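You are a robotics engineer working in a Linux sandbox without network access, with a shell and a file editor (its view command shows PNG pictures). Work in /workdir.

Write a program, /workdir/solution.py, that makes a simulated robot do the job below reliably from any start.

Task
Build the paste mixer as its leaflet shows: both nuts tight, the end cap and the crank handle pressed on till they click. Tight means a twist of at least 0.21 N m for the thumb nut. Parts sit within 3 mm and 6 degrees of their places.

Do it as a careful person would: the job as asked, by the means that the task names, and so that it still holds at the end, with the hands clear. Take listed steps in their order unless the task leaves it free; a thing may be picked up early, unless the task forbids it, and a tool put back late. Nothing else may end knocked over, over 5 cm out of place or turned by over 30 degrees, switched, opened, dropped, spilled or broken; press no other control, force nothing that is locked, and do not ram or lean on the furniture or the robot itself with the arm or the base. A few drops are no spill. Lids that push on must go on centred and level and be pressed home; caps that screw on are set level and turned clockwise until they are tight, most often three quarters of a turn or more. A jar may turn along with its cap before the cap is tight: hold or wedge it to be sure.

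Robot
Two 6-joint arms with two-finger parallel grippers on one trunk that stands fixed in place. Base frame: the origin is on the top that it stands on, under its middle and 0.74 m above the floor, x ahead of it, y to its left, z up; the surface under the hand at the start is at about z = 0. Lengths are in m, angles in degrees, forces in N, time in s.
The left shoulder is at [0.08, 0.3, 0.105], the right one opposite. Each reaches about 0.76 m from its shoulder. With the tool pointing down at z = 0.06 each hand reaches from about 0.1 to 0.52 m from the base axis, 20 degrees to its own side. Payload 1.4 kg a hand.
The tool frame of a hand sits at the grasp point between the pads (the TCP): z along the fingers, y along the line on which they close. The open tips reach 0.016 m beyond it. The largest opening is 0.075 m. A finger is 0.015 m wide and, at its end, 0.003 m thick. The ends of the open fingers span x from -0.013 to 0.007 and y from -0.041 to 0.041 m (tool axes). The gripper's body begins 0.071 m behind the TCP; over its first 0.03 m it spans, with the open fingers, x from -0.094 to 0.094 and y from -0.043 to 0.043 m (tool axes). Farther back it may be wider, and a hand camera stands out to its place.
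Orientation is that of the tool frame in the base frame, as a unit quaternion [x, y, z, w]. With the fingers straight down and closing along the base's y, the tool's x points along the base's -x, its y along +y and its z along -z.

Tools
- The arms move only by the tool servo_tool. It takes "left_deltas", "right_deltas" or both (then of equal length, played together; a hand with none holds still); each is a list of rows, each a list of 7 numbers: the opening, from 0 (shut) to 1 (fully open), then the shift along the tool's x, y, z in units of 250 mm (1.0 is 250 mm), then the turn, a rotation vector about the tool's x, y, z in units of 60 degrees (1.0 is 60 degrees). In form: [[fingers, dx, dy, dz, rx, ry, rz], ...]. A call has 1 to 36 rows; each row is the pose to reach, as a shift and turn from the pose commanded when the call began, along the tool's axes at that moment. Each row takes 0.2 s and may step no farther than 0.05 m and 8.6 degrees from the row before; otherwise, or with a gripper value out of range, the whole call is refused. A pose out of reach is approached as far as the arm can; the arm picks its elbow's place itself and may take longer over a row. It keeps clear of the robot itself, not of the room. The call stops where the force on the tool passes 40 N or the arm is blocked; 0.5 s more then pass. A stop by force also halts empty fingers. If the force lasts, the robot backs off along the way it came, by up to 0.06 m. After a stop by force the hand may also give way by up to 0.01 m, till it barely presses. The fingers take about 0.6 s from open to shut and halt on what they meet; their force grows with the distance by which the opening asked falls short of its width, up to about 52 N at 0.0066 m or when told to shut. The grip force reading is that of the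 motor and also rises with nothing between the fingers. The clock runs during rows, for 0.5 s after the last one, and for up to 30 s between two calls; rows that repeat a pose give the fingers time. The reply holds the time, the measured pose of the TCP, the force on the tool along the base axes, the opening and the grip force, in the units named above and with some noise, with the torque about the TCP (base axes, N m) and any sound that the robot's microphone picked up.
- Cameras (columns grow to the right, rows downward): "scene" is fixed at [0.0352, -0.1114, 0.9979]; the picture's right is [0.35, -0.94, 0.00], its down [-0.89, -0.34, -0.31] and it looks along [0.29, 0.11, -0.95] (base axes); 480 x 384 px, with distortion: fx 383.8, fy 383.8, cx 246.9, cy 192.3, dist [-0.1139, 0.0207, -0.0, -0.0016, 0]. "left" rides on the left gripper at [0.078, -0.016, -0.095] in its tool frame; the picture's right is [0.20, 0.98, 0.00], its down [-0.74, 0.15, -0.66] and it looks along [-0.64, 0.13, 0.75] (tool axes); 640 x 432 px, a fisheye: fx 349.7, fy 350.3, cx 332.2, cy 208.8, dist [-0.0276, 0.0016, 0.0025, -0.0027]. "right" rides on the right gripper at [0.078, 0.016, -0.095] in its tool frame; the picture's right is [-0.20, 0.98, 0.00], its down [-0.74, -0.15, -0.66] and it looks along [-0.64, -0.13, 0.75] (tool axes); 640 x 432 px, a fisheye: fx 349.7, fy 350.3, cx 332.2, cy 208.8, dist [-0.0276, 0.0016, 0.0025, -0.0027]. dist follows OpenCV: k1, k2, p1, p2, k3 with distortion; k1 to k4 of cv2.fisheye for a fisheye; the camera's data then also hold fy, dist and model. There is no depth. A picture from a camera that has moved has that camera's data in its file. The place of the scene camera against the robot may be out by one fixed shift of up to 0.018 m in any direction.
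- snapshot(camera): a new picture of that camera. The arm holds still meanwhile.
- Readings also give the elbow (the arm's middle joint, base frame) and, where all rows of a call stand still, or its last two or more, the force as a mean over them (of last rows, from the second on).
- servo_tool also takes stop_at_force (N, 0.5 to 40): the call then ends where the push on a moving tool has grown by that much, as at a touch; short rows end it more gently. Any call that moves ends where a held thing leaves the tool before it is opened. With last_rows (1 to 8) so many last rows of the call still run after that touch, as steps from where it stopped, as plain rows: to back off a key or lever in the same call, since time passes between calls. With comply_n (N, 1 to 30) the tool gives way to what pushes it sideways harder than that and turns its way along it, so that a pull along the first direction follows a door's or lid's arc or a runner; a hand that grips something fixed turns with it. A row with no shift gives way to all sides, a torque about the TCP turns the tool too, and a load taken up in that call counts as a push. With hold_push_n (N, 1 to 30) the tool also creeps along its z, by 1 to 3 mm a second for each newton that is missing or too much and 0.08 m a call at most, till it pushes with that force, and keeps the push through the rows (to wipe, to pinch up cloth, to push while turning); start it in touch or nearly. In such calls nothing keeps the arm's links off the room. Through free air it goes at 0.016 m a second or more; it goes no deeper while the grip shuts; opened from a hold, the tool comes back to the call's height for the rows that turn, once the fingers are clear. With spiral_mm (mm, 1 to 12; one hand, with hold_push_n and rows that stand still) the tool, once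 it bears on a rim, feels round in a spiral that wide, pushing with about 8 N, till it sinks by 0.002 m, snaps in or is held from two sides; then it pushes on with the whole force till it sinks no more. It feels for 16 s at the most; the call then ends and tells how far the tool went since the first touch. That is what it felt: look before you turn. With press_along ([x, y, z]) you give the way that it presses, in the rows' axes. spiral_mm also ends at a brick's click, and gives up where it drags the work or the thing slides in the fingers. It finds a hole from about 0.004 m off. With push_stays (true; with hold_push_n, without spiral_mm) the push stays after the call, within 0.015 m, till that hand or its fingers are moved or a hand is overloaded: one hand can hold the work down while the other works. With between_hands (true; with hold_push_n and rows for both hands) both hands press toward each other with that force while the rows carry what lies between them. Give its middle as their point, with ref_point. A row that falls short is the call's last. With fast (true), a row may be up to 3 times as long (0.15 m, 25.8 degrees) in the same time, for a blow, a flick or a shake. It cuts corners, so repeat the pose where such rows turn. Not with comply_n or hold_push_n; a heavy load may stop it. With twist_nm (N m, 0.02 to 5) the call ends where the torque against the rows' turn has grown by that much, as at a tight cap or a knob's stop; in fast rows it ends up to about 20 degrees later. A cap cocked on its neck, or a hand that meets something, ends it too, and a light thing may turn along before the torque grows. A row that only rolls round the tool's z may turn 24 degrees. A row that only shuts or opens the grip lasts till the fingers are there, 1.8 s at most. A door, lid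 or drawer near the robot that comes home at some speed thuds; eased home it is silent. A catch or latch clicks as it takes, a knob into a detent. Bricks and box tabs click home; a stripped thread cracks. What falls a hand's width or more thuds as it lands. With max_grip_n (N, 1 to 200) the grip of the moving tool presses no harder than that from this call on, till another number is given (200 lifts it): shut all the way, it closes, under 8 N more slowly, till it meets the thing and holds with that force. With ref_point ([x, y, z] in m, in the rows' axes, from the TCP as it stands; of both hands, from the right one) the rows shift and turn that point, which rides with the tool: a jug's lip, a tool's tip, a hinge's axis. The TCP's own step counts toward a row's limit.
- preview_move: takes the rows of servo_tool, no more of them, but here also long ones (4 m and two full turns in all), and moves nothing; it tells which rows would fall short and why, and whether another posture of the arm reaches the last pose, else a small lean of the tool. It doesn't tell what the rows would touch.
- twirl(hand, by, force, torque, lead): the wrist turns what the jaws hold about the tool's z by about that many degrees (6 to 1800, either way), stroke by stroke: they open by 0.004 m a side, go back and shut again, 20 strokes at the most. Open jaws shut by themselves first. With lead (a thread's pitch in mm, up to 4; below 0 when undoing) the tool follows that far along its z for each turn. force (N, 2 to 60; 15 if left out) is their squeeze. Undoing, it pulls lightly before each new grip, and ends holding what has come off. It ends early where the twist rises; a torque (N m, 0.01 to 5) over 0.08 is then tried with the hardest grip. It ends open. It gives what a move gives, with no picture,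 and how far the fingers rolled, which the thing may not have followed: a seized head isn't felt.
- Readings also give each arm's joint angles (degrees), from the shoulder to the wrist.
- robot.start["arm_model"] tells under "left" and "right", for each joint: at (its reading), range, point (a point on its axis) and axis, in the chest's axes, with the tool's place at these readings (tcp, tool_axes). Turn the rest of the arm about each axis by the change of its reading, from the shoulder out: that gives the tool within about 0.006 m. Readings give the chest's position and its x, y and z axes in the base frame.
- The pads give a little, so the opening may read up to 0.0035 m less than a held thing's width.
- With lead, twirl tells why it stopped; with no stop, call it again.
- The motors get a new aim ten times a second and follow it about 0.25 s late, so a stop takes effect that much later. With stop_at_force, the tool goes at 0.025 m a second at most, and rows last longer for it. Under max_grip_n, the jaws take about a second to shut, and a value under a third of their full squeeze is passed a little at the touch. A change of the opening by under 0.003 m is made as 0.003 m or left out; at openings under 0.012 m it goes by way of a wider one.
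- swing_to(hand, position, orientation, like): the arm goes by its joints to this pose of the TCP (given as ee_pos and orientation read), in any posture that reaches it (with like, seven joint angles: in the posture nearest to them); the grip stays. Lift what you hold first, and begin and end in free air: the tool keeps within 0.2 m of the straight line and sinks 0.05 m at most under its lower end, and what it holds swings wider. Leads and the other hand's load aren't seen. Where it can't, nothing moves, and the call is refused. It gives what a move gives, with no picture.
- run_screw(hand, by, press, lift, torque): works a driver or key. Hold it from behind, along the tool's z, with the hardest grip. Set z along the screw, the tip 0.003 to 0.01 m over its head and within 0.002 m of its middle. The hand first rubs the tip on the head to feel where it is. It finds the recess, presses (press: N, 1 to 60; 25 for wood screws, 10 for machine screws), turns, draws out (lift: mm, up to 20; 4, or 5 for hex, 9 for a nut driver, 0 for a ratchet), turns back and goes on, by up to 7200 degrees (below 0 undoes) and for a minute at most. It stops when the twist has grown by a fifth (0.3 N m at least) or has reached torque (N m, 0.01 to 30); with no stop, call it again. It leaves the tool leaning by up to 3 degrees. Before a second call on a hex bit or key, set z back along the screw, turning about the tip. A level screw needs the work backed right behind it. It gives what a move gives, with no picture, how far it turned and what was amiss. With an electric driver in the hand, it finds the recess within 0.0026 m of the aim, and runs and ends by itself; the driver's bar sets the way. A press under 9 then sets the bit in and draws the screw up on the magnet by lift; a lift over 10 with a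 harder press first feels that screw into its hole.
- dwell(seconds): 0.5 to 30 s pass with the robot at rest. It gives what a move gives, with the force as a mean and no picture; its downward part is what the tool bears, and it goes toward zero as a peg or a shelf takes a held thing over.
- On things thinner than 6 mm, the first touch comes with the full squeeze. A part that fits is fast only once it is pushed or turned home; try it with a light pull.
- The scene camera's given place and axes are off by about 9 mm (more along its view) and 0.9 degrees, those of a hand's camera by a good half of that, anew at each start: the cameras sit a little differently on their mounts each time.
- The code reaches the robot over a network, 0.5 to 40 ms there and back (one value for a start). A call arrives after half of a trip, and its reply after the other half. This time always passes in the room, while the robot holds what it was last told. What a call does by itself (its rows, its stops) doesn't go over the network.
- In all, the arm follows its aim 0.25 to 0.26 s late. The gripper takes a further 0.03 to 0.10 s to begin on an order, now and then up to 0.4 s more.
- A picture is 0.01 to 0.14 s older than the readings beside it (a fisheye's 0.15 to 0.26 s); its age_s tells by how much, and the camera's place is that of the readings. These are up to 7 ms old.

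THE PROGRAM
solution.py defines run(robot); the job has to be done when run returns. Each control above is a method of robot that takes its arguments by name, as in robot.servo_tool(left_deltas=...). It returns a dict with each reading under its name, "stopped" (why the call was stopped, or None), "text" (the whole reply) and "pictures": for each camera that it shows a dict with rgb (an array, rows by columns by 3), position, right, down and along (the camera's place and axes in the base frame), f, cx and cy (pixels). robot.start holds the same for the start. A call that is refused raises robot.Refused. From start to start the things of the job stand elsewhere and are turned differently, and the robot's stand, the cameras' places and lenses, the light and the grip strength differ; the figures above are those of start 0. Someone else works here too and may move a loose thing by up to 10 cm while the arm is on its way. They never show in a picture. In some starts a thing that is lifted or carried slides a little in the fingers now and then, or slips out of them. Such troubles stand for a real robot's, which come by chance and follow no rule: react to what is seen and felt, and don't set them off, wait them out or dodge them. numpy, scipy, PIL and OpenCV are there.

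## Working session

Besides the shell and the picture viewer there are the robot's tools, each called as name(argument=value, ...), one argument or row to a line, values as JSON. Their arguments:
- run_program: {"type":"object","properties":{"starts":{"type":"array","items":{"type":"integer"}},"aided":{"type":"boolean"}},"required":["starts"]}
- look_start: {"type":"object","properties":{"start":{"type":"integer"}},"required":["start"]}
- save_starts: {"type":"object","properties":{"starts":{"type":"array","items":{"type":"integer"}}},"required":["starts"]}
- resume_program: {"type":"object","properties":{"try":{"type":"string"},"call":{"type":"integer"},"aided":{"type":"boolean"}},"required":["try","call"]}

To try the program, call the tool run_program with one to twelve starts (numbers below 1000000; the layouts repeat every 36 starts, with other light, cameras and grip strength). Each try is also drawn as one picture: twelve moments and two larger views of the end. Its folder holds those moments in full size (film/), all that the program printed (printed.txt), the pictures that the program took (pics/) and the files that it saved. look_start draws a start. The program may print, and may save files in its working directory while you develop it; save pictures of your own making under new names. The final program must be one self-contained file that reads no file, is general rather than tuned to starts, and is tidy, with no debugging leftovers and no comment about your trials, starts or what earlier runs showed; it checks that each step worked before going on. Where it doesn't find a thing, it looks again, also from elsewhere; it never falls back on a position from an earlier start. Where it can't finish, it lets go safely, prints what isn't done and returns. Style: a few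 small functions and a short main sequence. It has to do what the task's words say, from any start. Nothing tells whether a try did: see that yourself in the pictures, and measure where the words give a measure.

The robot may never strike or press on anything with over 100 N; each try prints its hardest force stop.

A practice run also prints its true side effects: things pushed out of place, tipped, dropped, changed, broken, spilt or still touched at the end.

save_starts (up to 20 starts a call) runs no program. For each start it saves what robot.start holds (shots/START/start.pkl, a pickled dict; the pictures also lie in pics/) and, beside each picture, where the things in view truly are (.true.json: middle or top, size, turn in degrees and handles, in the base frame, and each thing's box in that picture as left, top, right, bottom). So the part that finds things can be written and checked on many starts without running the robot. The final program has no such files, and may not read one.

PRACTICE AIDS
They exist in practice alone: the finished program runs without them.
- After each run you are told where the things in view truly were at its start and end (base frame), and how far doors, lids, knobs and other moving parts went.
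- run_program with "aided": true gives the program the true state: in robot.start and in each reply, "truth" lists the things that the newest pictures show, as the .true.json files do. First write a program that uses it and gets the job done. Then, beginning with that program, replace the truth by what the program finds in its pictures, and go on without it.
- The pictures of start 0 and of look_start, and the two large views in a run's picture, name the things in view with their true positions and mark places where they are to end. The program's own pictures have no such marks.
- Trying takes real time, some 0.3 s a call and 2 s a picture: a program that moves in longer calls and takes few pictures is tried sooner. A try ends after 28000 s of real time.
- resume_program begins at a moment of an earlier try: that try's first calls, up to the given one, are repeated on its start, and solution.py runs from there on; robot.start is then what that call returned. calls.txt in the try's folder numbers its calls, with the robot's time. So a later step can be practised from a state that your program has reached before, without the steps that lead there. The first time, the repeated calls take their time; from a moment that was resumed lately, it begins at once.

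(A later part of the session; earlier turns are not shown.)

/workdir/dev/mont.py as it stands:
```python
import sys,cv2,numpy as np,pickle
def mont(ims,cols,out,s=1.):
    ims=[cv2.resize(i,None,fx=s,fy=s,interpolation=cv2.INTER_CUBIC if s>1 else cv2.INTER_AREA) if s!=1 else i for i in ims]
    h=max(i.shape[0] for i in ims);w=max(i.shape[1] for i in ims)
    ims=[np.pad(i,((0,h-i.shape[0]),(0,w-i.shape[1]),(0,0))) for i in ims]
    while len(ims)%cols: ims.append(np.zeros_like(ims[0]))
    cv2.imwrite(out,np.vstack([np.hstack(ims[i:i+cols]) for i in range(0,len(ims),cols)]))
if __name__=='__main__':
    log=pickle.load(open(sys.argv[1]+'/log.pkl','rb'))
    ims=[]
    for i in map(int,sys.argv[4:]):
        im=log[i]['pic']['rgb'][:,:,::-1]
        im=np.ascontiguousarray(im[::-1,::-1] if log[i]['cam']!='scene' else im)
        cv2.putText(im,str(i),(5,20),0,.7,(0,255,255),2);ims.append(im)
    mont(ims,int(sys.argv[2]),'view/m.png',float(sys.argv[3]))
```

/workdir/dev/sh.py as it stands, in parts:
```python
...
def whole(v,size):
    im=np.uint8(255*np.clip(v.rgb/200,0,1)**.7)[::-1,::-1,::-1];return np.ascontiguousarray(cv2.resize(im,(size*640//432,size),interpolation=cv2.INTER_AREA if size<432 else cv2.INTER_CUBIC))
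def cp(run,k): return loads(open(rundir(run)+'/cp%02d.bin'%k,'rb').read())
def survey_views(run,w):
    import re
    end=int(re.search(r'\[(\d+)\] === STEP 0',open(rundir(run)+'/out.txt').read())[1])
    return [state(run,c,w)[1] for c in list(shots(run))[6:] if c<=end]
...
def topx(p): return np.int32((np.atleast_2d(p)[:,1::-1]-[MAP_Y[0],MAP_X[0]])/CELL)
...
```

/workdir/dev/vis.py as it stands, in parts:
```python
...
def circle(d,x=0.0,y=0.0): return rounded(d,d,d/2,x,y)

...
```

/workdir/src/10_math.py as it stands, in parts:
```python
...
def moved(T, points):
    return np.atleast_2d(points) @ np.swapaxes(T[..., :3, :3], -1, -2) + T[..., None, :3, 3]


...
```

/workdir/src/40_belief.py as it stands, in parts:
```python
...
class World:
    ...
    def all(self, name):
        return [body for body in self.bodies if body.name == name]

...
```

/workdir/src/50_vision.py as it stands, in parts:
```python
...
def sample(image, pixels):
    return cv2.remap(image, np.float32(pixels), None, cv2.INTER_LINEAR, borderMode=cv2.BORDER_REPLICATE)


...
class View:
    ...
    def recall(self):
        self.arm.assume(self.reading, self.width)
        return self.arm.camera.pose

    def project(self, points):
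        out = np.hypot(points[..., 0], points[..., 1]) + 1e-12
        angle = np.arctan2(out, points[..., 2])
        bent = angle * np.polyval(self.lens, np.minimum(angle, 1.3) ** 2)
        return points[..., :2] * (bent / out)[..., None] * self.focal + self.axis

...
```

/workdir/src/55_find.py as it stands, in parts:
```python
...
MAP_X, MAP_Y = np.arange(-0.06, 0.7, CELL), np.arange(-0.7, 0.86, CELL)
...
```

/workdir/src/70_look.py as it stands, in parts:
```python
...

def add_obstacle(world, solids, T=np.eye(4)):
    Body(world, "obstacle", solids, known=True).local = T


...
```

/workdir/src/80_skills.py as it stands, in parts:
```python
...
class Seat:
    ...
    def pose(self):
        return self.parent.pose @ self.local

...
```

```bash
cd /workdir && ls dev runs shots && cat dev/build.py dev/sh.py
```

```text
dev:
an.py
balls.py
base0.py
batch.py
build.py
cal1.py
cal2.py
cal3.py
collect.py
crop.py
crop2.py
dims.py
e1.py
e2.py
e3.py
e4.py
e5.py
ed.py
fake.py
fing.py
fing2.py
fitdims.py
fitdims2.py
hooks.py
kin.py
mont.py
mv.py
off.py
sh.py
st.sh
stat.py
sum.py
t1.py
t2.py
t3.py
t4.py
vis.py

runs:
003_start0
004_start3
004_start7
004_start8
005_start8
006_start0
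006_start1
006_start10
006_start11
006_start13
006_start18
006_start23
006_start3
006_start5
006_start6
006_start7
006_start8
007_start8
008_start8
009_start8
010_start8
011_start8
012_start8
013_start8
014_start8
015_start8
016_start8
017_start8
018_start8
019_start8
020_start8
021_start8
022_start8
023_start0
023_start1
023_start10
023_start11
023_start2
023_start3
023_start4
023_start5
023_start6
023_start7
023_start8
023_start9

shots:
0
1
10
11
12
13
14
15
16
17
18
19
2
20
21
22
23
3
4
5
6
7
8
9
"""build.py [stop=N] [from=runs/X:step] [extra=file]"""
import sys,glob,base64,re
o=dict(a.split('=') for a in sys.argv[1:])
s='\n\n'.join(open(f).read() for f in sorted(glob.glob('/workdir/src/*.py')))
if 'extra' in o:s+='\n'+open(o['extra']).read()
res=None
if 'from' in o:
    run,k=o['from'].split(':');call=int(re.search(r'\[(\d+)\] === STEP %s '%k,open(run+'/out.txt').read())[1])
    res=(int(k),base64.b64encode(open(run+'/cp%02d.bin'%int(k),'rb').read()).decode(),call);print('resume',run,'call',call)
open('/workdir/solution.py','w').write(s+open('/workdir/dev/hooks.py').read()+'STOP=%s\nLIMIT=%s\nRESUME=%r\n'%(o.get('stop',99),o.get('limit',2700),res))
"""sh.py RUN cols size  call[:name[:name..]] ...   (name '-' = whole picture; suffix ! = no fit)"""
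import sys,pickle,glob,time,os;sys.path.insert(0,'/workdir/dev')
os.environ['OMP_NUM_THREADS']='1'
from mont import mont
for f in sorted(glob.glob('/workdir/src/*.py'))+['/workdir/dev/hooks.py']:exec(compile(open(f).read(),f,'exec'))
np.set_printoptions(precision=2,suppress=True,linewidth=200,legacy='1.25')
note=print
def rundir(r): return r if r!='.' and os.path.isdir(r) else sorted(glob.glob('/workdir/runs/%s*'%r))[-1] if r!='.' else sorted(glob.glob('/workdir/runs/*'))[-1]
_S={}
def shots(run):
    run=rundir(run)
    if run not in _S:
        s=pickle.load(open(run+'/shots.pkl','rb'))
        fs=sorted((f for f in glob.glob(run+'/pics/*.png') if 'scene' not in f),key=lambda f:int(os.path.basename(f).split('_')[0]))[-len(s):]
        _S[run]={x[0]:(*x,f) for x,f in zip(s,fs)}
    return _S[run]
def state(run,call,world=None):
    c,side,meta,blob,f=shots(run)[call];assert side in f,(side,f)
    w=loads(blob);arm=next(a for a in w.arms if a.side==side)
    if world is not None:
        b=next(a for a in world.arms if a.side==side);b.reading,b.width=arm.reading,arm.width;b.assume(b.reading,b.width);w,arm=world,b
    return w,View(arm,dict(meta,rgb=cv2.imread(f)[:,:,::-1]))
def draw(view,body,size=300,fit=True,extra=None):
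    o=Outline(view,body)
    if o.length<25:return np.zeros((size,size,3),np.uint8)
    sh=o.fit((body.doubt(view.arm.camera)+(0 if extra is None else np.diag(extra**2)))*(1 if fit else 1e-6))
    px,_=o.placed(o.twist);c=(px.min(0)+px.max(0))/2;h=int(np.ptp(px,axis=0).max()*.6)+12;s=size/2/h
    im=cv2.getRectSubPix(np.uint8(255*np.clip(o.view.rgb/200,0,1)**.7),(2*h,2*h),tuple(map(float,c)))[:,:,::-1];im=cv2.resize(im,(size,size),interpolation=cv2.INTER_CUBIC)
    for u,g in zip(px,o.good):cv2.circle(im,tuple((((u-c)*s+size/2-.5)*16).astype(int)),14,(0,255,0) if g else (255,0,255),-1,cv2.LINE_AA,4)
    im=np.ascontiguousarray(im[::-1,::-1]);cv2.putText(im,'%s %.2f'%(body.name,sh),(3,14),0,.5,(0,255,255),1);return im
def nearest(w,v,name):
    return min((b for b in w.bodies if b.name.startswith(name.replace('_',' '))),key=lambda b:norm(b.centre-v.arm.hand.pose[:3,3])+(not b.known))
def whole(v,size):
    im=np.uint8(255*np.clip(v.rgb/200,0,1)**.7)[::-1,::-1,::-1];return np.ascontiguousarray(cv2.resize(im,(size*640//432,size),interpolation=cv2.INTER_AREA if size<432 else cv2.INTER_CUBIC))
def cp(run,k): return loads(open(rundir(run)+'/cp%02d.bin'%k,'rb').read())
def survey_views(run,w):
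    import re
    end=int(re.search(r'\[(\d+)\] === STEP 0',open(rundir(run)+'/out.txt').read())[1])
    return [state(run,c,w)[1] for c in list(shots(run))[6:] if c<=end]
def plan_image(views,h=0):
    p=top_view(views,h);rgb=np.exp((p+tone(GREY))@inv(OPPONENT).T)-12
    return np.ascontiguousarray(np.uint8(255*np.clip(rgb/200,0,1)**.7)[:,:,::-1])
def topx(p): return np.int32((np.atleast_2d(p)[:,1::-1]-[MAP_Y[0],MAP_X[0]])/CELL)
if __name__=='__main__':
    ims=[];size=int(sys.argv[3])
    for a in sys.argv[4:]:
        c,*names=a.split(':');w,v=state(sys.argv[1],int(c))
        for n in names or ['-']:
            im=whole(v,size) if n=='-' else draw(v,nearest(w,v,n.strip('!')),size,n[-1]!='!')
            cv2.putText(im,c,(3,size-6),0,.5,(0,255,255),1);ims.append(im)
    mont(ims,int(sys.argv[2]),'/workdir/view/m.png')
```

```bash
cd /workdir && cat dev/hooks.py 2>/dev/null; cat dev/sum.py dev/st.sh dev/mv.py dev/ed.py
```

```text
# ---- dev hooks
import pickle, time, base64, zlib, io, traceback
np.set_printoptions(precision=1, suppress=True, linewidth=200, legacy='1.25')
class D: f=None; calls=0; t=0; shots=[]; world=None; truth={}; t0=time.time(); robot=None
def show(T): return to_twist(T)*np.r_[[1e3]*3,[1/DEG]*3]
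def note(*a):
    if D.f is None: D.f=open('out.txt','w')
    print('[%d]'%D.calls,' '.join(' '.join(str(x) for x in a).split()),file=D.f,flush=True)
class Spy:
    def __init__(s,r): s.r=r; s.start=r.start; s.Refused=r.Refused
    def __getattr__(s,name):
        def call(**kw):
            o=getattr(s.r,name)(**kw); D.calls+=1; D.t=o.get('t',D.t)
            ex=[(k,v) for k,v in o.items() if 'reach' in k or 'sound' in k or 'heard' in k or 'micro' in k]
            if 'click' in o.get('text','') or 'thud' in o.get('text','') or 'crack' in o.get('text',''): ex=ex or o['text'][-200:]
            if o.get('stopped') or ex: note('  !!',name,str(o.get('stopped'))[:110],ex or '')
            if time.time()-D.t0>LIMIT: note('LIMIT'); raise KeyboardInterrupt
            if o.get('truth'): D.truth=o['truth']
            return o
        return call
class Pk(pickle.Pickler):
    def persistent_id(s,o):
        if isinstance(o,Spy): return 'robot'
        if isinstance(o,type) and globals().get(o.__name__) is o and o.__name__!='Rotation': return 'class '+o.__name__
        if isinstance(o,View): return 'none'
        if isinstance(o,list):
            for k,v in SHAPES.items():
                if o is v: return 'shape '+k
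class Upk(pickle.Unpickler):
    def persistent_load(s,p):
        return D.robot if p=='robot' else None if p=='none' else SHAPES[p[6:]] if p[:5]=='shape' else globals()[p[6:]]
_sinit=Solid.__init__
Solid.__getstate__=lambda s:s.args
_SC={}
def _sset(s,st):
    key=pickle.dumps(st)
    if key not in _SC: _sinit(s,*st[0],**st[1]); _SC[key]=vars(s)
    vars(s).update(_SC[key])
Solid.__setstate__=_sset
def dumps(w): b=io.BytesIO(); Pk(b).dump(w); return zlib.compress(b.getvalue(),1)
def loads(b): return Upk(io.BytesIO(zlib.decompress(b))).load()
def checkpoint(world,k,name):
    note('=== STEP',k,name,'t %.0f real %.0f cpu %.0f'%(D.t,time.time()-D.t0,time.process_time()))
    open('cp%02d.bin'%k,'wb').write(dumps(world))
    if k>=STOP: raise KeyboardInterrupt
def resume(world):
    if not RESUME: return -1
    w=loads(base64.b64decode(RESUME[1])); vars(world).update(vars(w)); world.world=world
    for f in world.frames:
        f.world=world
        if f.parent is w: f.parent=world
    for a in world.arms:
        a.adrift=getattr(a,'adrift',False)
        if a.side+'_ee_pos' in D.robot.start: a.read(D.robot.start)
    D.calls=RESUME[2]
    return RESUME[0]
_vi=View.__init__
def _vinit(s,arm,picture):
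    _vi(s,arm,picture); s.call=D.calls
    if D.robot: D.shots.append((D.calls,arm.side,{k:v for k,v in picture.items() if k!='rgb'},dumps(arm.world)))
View.__init__=_vinit
_run=run
def run(robot):
    D.robot=Spy(robot); D.t0=time.time()
    try: _run(D.robot)
    except KeyboardInterrupt: pass
    except Exception: note(traceback.format_exc()); raise
    finally:
        note('END t %.0f real %.0f cpu %.0f'%(D.t,time.time()-D.t0,time.process_time())); pickle.dump(D.shots,open('shots.pkl','wb')); pickle.dump(D.plays,open('plays.pkl','wb'))
NAMES={'mixer base':'base','mixer bowl':'bowl','gear deck':'deck','gear cover':'cover','crank arm':'crank','thumb nut':'nut','crank handle':'handle','end cap':'cap'}
def err(part):
    """belief minus truth, in the mixer base's axes"""
    if not D.truth: return ''
    base=part.world.all('base')[0]
    for t in D.truth:
        if t['name']=='mixer base': D.base=pose([*t['centre'][:2],0],turn(2,t['yaw']*DEG))
    c=[t for t in D.truth if NAMES.get(t['name'],t['name'])==part.name]
    if not c or not hasattr(D,'base'): return '| -'
    me=moved(inv(base.pose),part.centre)[0];d=lambda t:me-moved(inv(D.base),np.array(t['centre']))[0]
    t=min(c,key=lambda t:norm(d(t)));R=(inv(base.pose)@part.pose)[:3,:3]
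    s='| err %s tilt %.0f/%d'%(d(t)/MM,np.arccos(min(R[2,2],1))/DEG,t['tilt'])
    if part.name not in ROUND or part.name=='beater': s+=' dyaw %.0f'%(wrapped(heading(R[:,0])-t['yaw']*DEG+heading(D.base[:3,0]),np.pi/2)/DEG)
    return s
D.plays=[]
_play=Arm.play
def _p(s,path,**o):
    r=_play(s,path,**o);D.plays.append((D.calls,s.side,inverse(s.aim),s.reading,np.r_[s.reply[s.side+'_force'],s.reply[s.side+'_moment']],r,s.reply['text']));return r
Arm.play=_p
"""sum.py RUNPREFIX : one-line-per-trouble summary"""
import sys,glob,re
for d in sorted(glob.glob('/workdir/runs/%s_start*'%sys.argv[1]),key=lambda d:int(d.split('start')[1])):
    try:L=open(d+'/out.txt').read().splitlines()
    except Exception: print(d,'no out');continue
    print('##',d.split('/')[-1],L[-1]);step='';rubs={};stops=[]
    for l in L:
        if '=== STEP' in l: step=' '.join(l.split(' t ')[0].split()[3:])
        if ' rub ' in l: rubs[step]=rubs.get(step,0)+1
        if ' plan ' in l and ' stop ' in l: stops.append(step)
        if 'Traceback' in l: print('  ',step,'|',l[-330:])
        elif 'SETBACK' in l or '!!' in l or 'LIMIT' in l: print('  ',step,'|',l[:130].replace('servo_tool ',''))
    print('   last',step,'| rubs',rubs,'| relays',[s.split()[0] for s in stops])
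#!/bin/bash
# st.sh RUN START STEP
awk "/=== STEP $3 /{f=1} /=== STEP $(($3+1)) /{f=0} f" /workdir/runs/$1_start$2/out.txt | sed -E 's/servo_tool //; s/; the commanded pose is now the measured one//; s/\[ /[/g'
"""mv.py RUN cols size  start:call[:name[!]] ...  (nearest shot at or before the call)"""
import sys;sys.path.insert(0,'/workdir/dev')
from sh import *
ims=[];size=int(sys.argv[3])
for a in sys.argv[4:]:
    s,c,*names=a.split(':');r='/workdir/runs/%s_start%s'%(sys.argv[1],s);c=max(k for k in shots(r) if k<=int(c));w,v=state(r,c)
    for n in names or ['-']:
        if n=='-': im=whole(v,size)
        elif n=='c': im=np.ascontiguousarray(cv2.resize(whole(v,432)[132:,160:460],(size,size),interpolation=cv2.INTER_CUBIC))
        else: im=draw(v,nearest(w,v,n.strip('!')),size,n[-1]!='!')
        cv2.putText(im,'%s:%d'%(s,c),(3,size-6),0,.5,(0,255,255),1);ims.append(im)
mont(ims,int(sys.argv[2]),'/workdir/view/m.png')
def sub(f,a,b,n=1):
    import glob
    p=glob.glob('/workdir/src/%s*'%f)[0] if '/' not in f else f;s=open(p).read()
    assert s.count(a)>=1,(f,a[:60]);assert n!=1 or s.count(a)==1,(f,'many',a[:60])
    open(p,'w').write(s.replace(a,b))
```

View /workdir/start0/pics/000_scene.png

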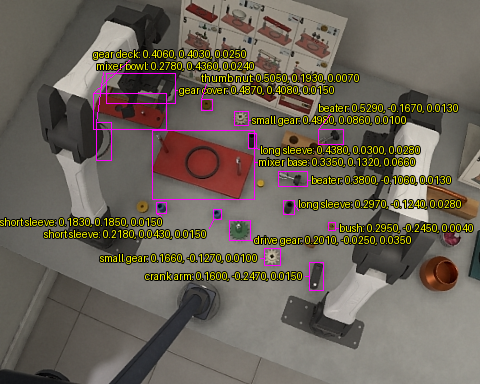

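```bash
cd /workdir && cat dev/off.py dev/fake.py | head -80; cat > /tmp/a.py <<'E'
import sys;sys.path.insert(0,'/workdir/dev')
from sh import *
ims=[]
for s in (0,1,3,6,8,9):
    r='/workdir/runs/023_start%d'%s;w=cp(r,0);vs=survey_views(r,w)
    total, weights = np.zeros((len(MAP_X), len(MAP_Y), 3), np.float32), 1e-3
    coarse = np.dstack(np.meshgrid(MAP_X, MAP_Y, 0, indexing="ij"))
    for view in vs:
        points = moved(inv(view.recall()), coarse);pixels=np.float32(view.project(points))
        weight = (sample(view.clear, pixels) * norm(points, axis=-1) ** -6)[..., None]
        total, weights = total + weight * sample(view.rgb, pixels), weights + weight
    im=np.ascontiguousarray(np.uint8(255*np.clip(total/weights/200,0,1)**.7)[:,:,::-1])
    for b in w.bodies:
        if b.name in('leaflet','obstacle') and b.known:
            for so in b.solids:
                for p in topx(moved(b.pose,so.points[::3])):cv2.circle(im,tuple(map(int,p)),0,(255,0,255) if b.name=='obstacle' else (0,255,0))
    im=np.ascontiguousarray(im[::-1,::-1]);cv2.putText(im,str(s),(5,20),0,.7,(0,255,255),2);ims.append(im)
mont(ims,2,'/workdir/view/m.png')
E
python3 /tmp/a.py
```

```text
import sys,pickle,glob,time;sys.path.insert(0,'/workdir/dev')
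from mont import mont
for f in sorted(glob.glob('/workdir/src/[0-5]*.py')):exec(compile(open(f).read(),f,'exec'))
np.set_printoptions(precision=2,suppress=True,linewidth=200,legacy='1.25')
note=print
NAMES={'mixer base':'base','mixer bowl':'bowl','gear deck':'deck','gear cover':'cover','crank arm':'crank','thumb nut':'nut','crank handle':'handle','end cap':'cap'}
def draw(view,body,size=300,fit=True):
    o=Outline(view,body)
    if o.length<25:return np.zeros((size,size,3),np.uint8)
    sh=o.fit(body.doubt(view.arm.camera)*(1 if fit else 1e-6))
    px,_=o.placed(o.twist);c=(px.min(0)+px.max(0))/2;h=int(np.ptp(px,axis=0).max()*.6)+8;s=size/2/h
    im=cv2.getRectSubPix(np.uint8(255*np.clip(o.view.rgb/200,0,1)**.7),(2*h,2*h),tuple(map(float,c)))[:,:,::-1];im=cv2.resize(im,(size,size),interpolation=cv2.INTER_CUBIC)
    for u,g in zip(px,o.good):cv2.circle(im,tuple((((u-c)*s+size/2-.5)*16).astype(int)),14,(0,255,0) if g else (255,0,255),-1,cv2.LINE_AA,4)
    im=np.ascontiguousarray(im[::-1,::-1]);cv2.putText(im,'%s %.2f'%(body.name,sh),(3,14),0,.5,(0,255,255),1);return im
def setarm(a,l):
    a.reading=inverse(inv(a.root)@l['T']);a.width=l['o'][a.side+'_grip_width'];a.assume(a.reading,a.width)
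def boot(run):
    log=pickle.load(open(run+'/log.pkl','rb'));w=World();A={s:Rig(w,s) for s in('left','right')}
    for n in SHAPES:
        for k in range(1+(n in PAIRS)):Body(w,n,SHAPES[n])
    def view(l):setarm(A[l['cam']],l);return View(A[l['cam']],l['pic'])
    fs=[]
    for l in log:
        if l['tag']=='finger':
            v=view(l);fs+=[match(v,f,.4)[0] for f in v.arm.fingers]
    print('fingers',np.array(fs),[to_twist(inv(MOUNT[s])@a.camera.local)[:3]*1e3 for s,a in A.items()])
    V=[view(l) for l in log if l['tag']=='survey']
    T={}
    for l in log:
        for t in l['truth'] or []:T[(t['name'],*np.round(t['centre'][:2],2))]=dict(t,name=NAMES.get(t['name'],t['name']))
    return w,A,V,list(T.values())
"""Dry run: survey from the recorded pictures, then ideal motion without vision."""
import sys,os,pickle,time
exec(compile(open('/workdir/solution.py').read(),'solution.py','exec'))
log=pickle.load(open(f'/workdir/runs/006_start{sys.argv[1]}/log.pkl','rb'));os.makedirs('/tmp/f'+sys.argv[1],exist_ok=True);os.chdir('/tmp/f'+sys.argv[1])
class Fake:
    Refused=ValueError
    def __init__(s):
        s.start=pickle.load(open(f'/workdir/shots/{sys.argv[1]}/start.pkl','rb'));s.T={k:pose(s.start[k+'_ee_pos'],Rotation.from_quat(s.start[k+'_orientation']).as_matrix()) for k in('left','right')};s.t=0
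    def servo_tool(s,**kw):
        k='left' if 'left_deltas' in kw else 'right';r=np.array(kw[k+'_deltas']);P=s.T[k]@from_twist(np.vstack([np.zeros(6),r[:,1:]*ROW_UNITS]));d=norm(to_twist(inv(P[:-1])@P[1:]).reshape(-1,2,3),axis=2)
        assert (d<np.array([.05,8.6*DEG])*(3 if kw.get('fast') else 1)).all() and len(r)<=36,d
        s.T[k]=P[-1];s.t+=.55+.2*len(r)
        return {k+'_ee_pos':P[-1][:3,3],k+'_orientation':Rotation.from_matrix(P[-1][:3,:3]).as_quat(),k+'_grip_width':max(r[-1,0]*.075,.018),k+'_force':[0,0,0],'stopped':None,'text':'','t':s.t}
    def snapshot(s,camera):return s.start
def old(arm,tag):
    keep=arm.reading,arm.width;out=[]
    for l in log:
        if l['tag']==tag and l['cam']==arm.side:
            arm.reading=inverse(inv(arm.root)@l['T']);arm.width=l['o'][arm.side+'_grip_width'];arm.assume(arm.reading,arm.width);out.append(View(arm,l['pic']))
    arm.reading,arm.width=keep;arm.world.now();return out
sweep=lambda arm:old(arm,'survey')
def sight_fingers(arm):
    [match(v,f) for v in old(arm,'finger')[:3] for f in arm.fingers];arm.world.now();arm.park()
look=lambda arm,*b:[1]*len(b)
run(Fake())
```

View /workdir/view/m.png

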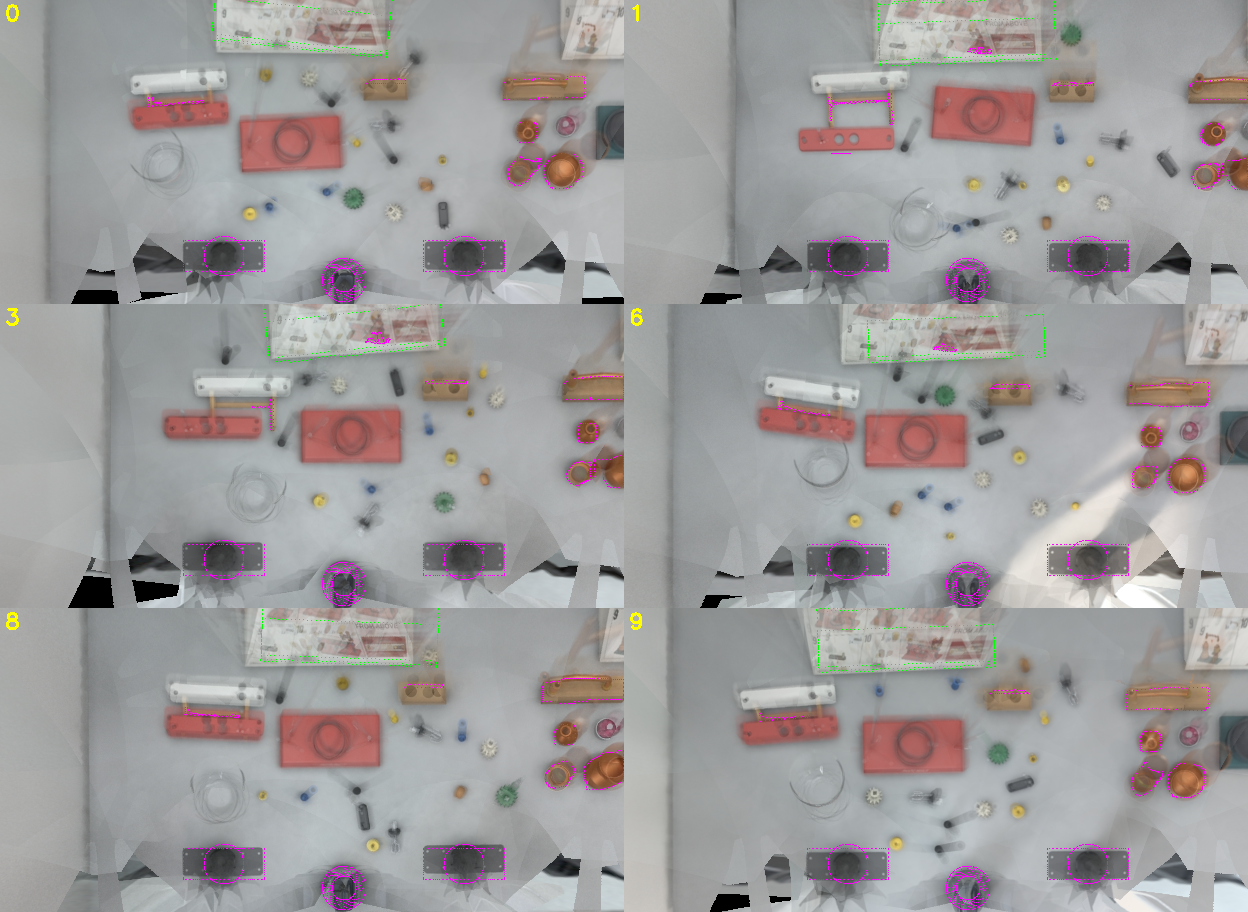

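```bash
cd /workdir && grep -h -o '"name": "[a-z ]*"' shots/*/pics/*.true.json | sort | uniq -c | sort -rn | head -40; cat > /tmp/a.py <<'E'
import sys;sys.path.insert(0,'/workdir/dev')
from sh import *
r='/workdir/runs/023_start8';w=cp(r,0);vs=survey_views(r,w)
ims=[]
for k,v in enumerate(vs):
    im=whole(v,160);cv2.putText(im,'%d %s'%(k,v.arm.side),(5,15),0,.5,(0,255,255),1);ims.append(im)
mont(ims,6,'/workdir/view/m.png')
E
python3 /tmp/a.py
```

```text
    144 "name": "beater"
    141 "name": "long sleeve"
    138 "name": "small gear"
    135 "name": "short sleeve"
     93 "name": "thumb nut"
     72 "name": "mixer bowl"
     72 "name": "mixer base"
     72 "name": "gear deck"
     72 "name": "gear cover"
     72 "name": "drive gear"
     72 "name": "crank arm"
     60 "name": "bush"
      6 "name": "crank handle"
      3 "name": "end cap"
```

View /workdir/view/m.png

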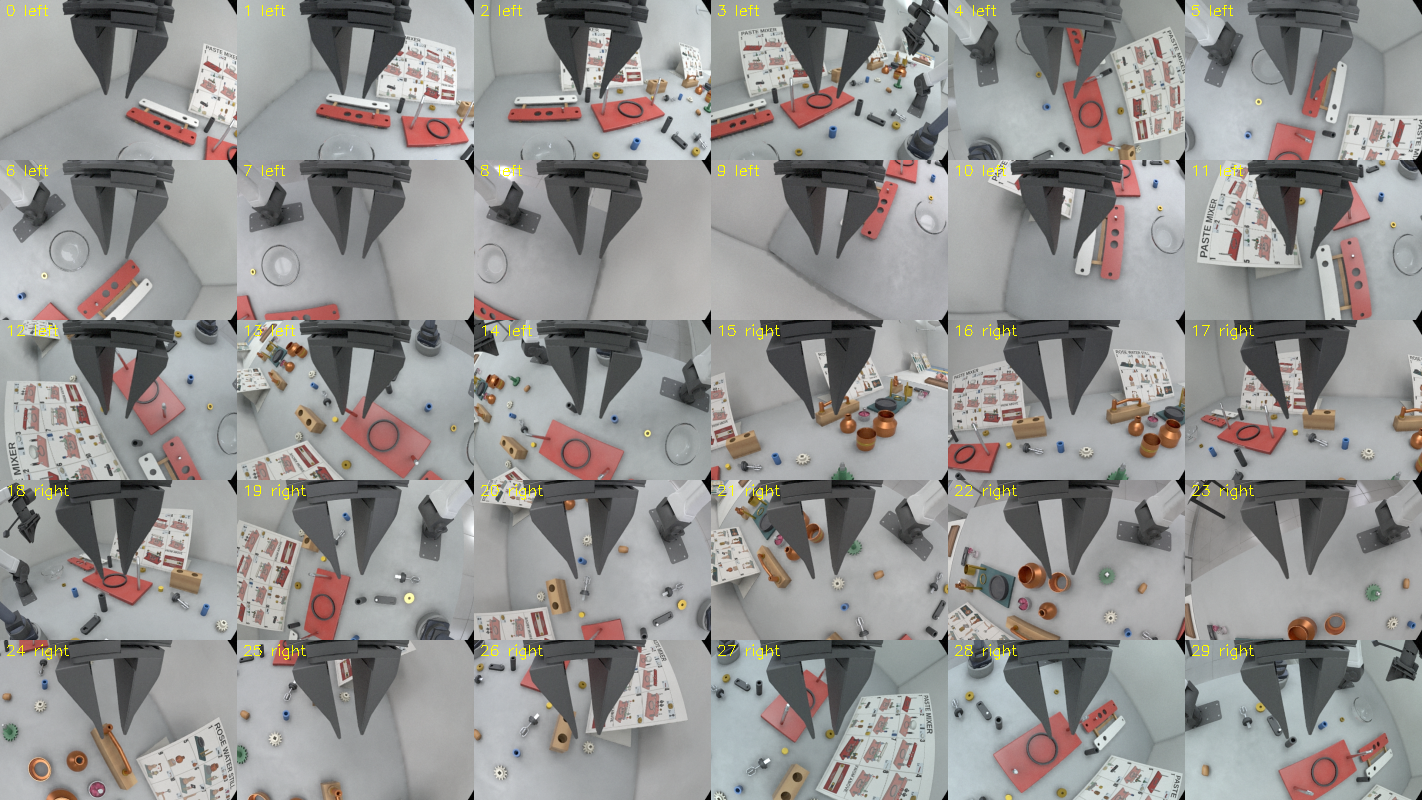

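```bash
cd /workdir && cat > /tmp/a.py <<'E'
import sys;sys.path.insert(0,'/workdir/dev')
from sh import *
r='/workdir/runs/023_start8';w=cp(r,0);vs=survey_views(r,w)
ims=[]
for k in (3,11,26,4):
    im=whole(vs[k],432);cv2.putText(im,'%d'%(k),(5,15),0,.5,(0,255,255),1);ims.append(im)
mont(ims,2,'/workdir/view/m.png')
E
python3 /tmp/a.py; cat dev/mont.py
```

```text
import sys,cv2,numpy as np,pickle
def mont(ims,cols,out,s=1.):
    ims=[cv2.resize(i,None,fx=s,fy=s,interpolation=cv2.INTER_CUBIC if s>1 else cv2.INTER_AREA) if s!=1 else i for i in ims]
    h=max(i.shape[0] for i in ims);w=max(i.shape[1] for i in ims)
    ims=[np.pad(i,((0,h-i.shape[0]),(0,w-i.shape[1]),(0,0))) for i in ims]
    while len(ims)%cols: ims.append(np.zeros_like(ims[0]))
    cv2.imwrite(out,np.vstack([np.hstack(ims[i:i+cols]) for i in range(0,len(ims),cols)]))
if __name__=='__main__':
    log=pickle.load(open(sys.argv[1]+'/log.pkl','rb'))
    ims=[]
    for i in map(int,sys.argv[4:]):
        im=log[i]['pic']['rgb'][:,:,::-1]
        im=np.ascontiguousarray(im[::-1,::-1] if log[i]['cam']!='scene' else im)
        cv2.putText(im,str(i),(5,20),0,.7,(0,255,255),2);ims.append(im)
    mont(ims,int(sys.argv[2]),'view/m.png',float(sys.argv[3]))
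```

View /workdir/view/m.png

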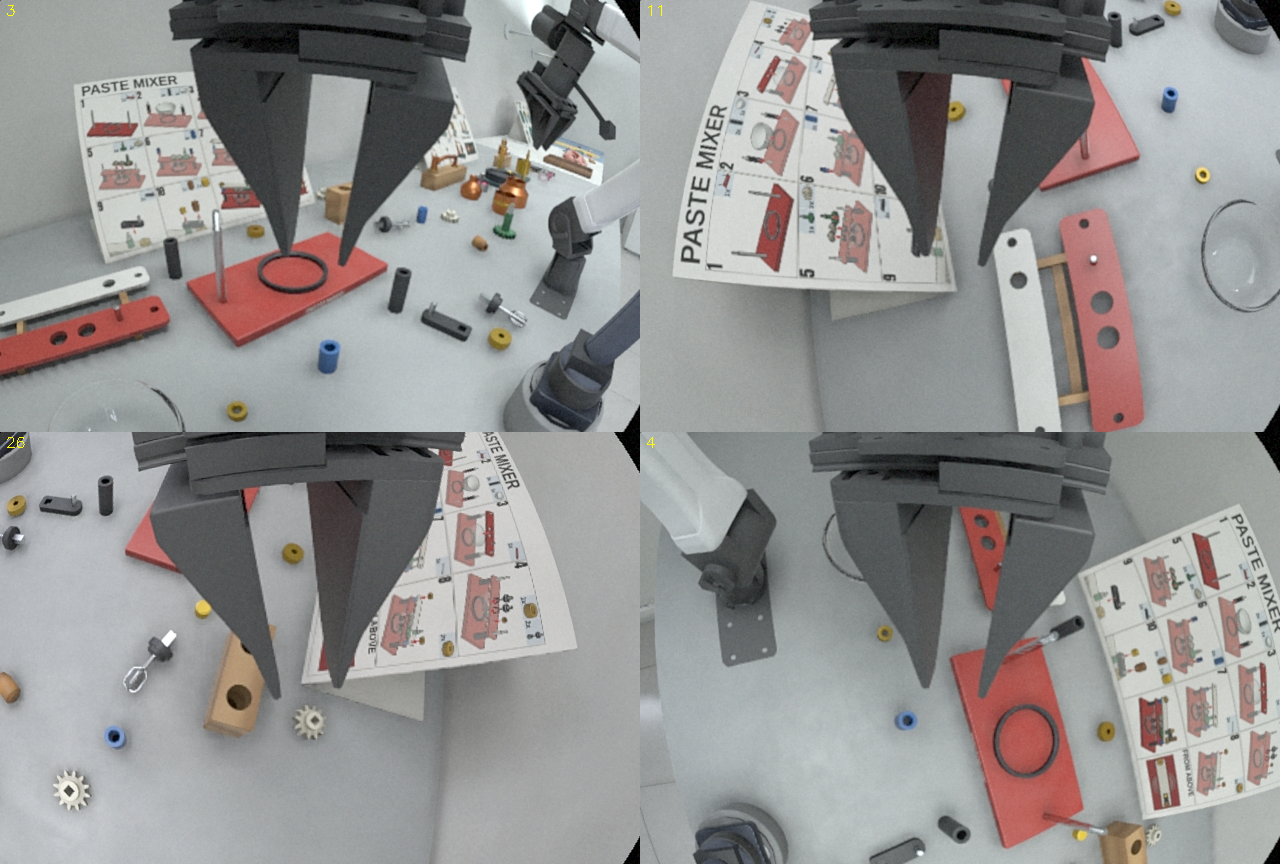

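```bash
cd /workdir && cat > /tmp/a.py <<'E'
import sys;sys.path.insert(0,'/workdir/dev')
from sh import *
from scipy.optimize import least_squares
r='/workdir/runs/023_start8';w=cp(r,0);vs=survey_views(r,w)
def tri(obs,z=None):
    def f(p):
        if z is not None:p=np.r_[p[:2],z]
        return np.concatenate([vs[k].project(moved(inv(vs[k].recall()),p))[0]-[639-u,431-v] for k,u,v in obs])
    s=least_squares(f,[.6,0,.1]);p=s.x.copy()
    if z is not None:p[2]=z
    print(p*1e3,s.fun);return p
tl=tri([(3,74,84),(11,33,276),(4,601,74)]);bl=tri([(3,105,262),(11,315,291),(4,440,139)]);tr=tri([(11,113,2),(26,577,216)]);br=tri([(26,303,250),(4,504,386)])
fl=tri([(11,193,319)],0);fr=tri([(26,423,287)],0)
print(norm(tl-tr),norm(bl-br),norm(tl-bl),norm(tr-br),tl-bl,tr-br)
print(w.all('base')[0].pose[:3,3], w.all('stand')[0].pose[:3,3])
E
python3 /tmp/a.py
```

```text
[704.3  246.46 266.14] [-0.75 -1.11  0.9   0.4   1.06  0.62]
[550.8  248.35   8.97] [ 0.7   0.97  0.2  -0.13  1.2  -1.04]
[ 704.4  -173.99  265.22] [ 2.13  1.19  1.37 -0.23]
[ 556.86 -173.76    6.25] [-0.2   0.07  0.22 -0.19]
[743.99 247.66   0.  ] [ 0. -0.]
[ 751.98 -169.77    0.  ] [ 0. -0.]
0.4204488044615113 0.42216172810351754 0.29950526474978123 0.29804392445905764 [ 0.15 -0.    0.26] [ 0.15 -0.    0.26]
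[0.36 0.03 0.  ] [ 0.48 -0.2  -0.  ]
```

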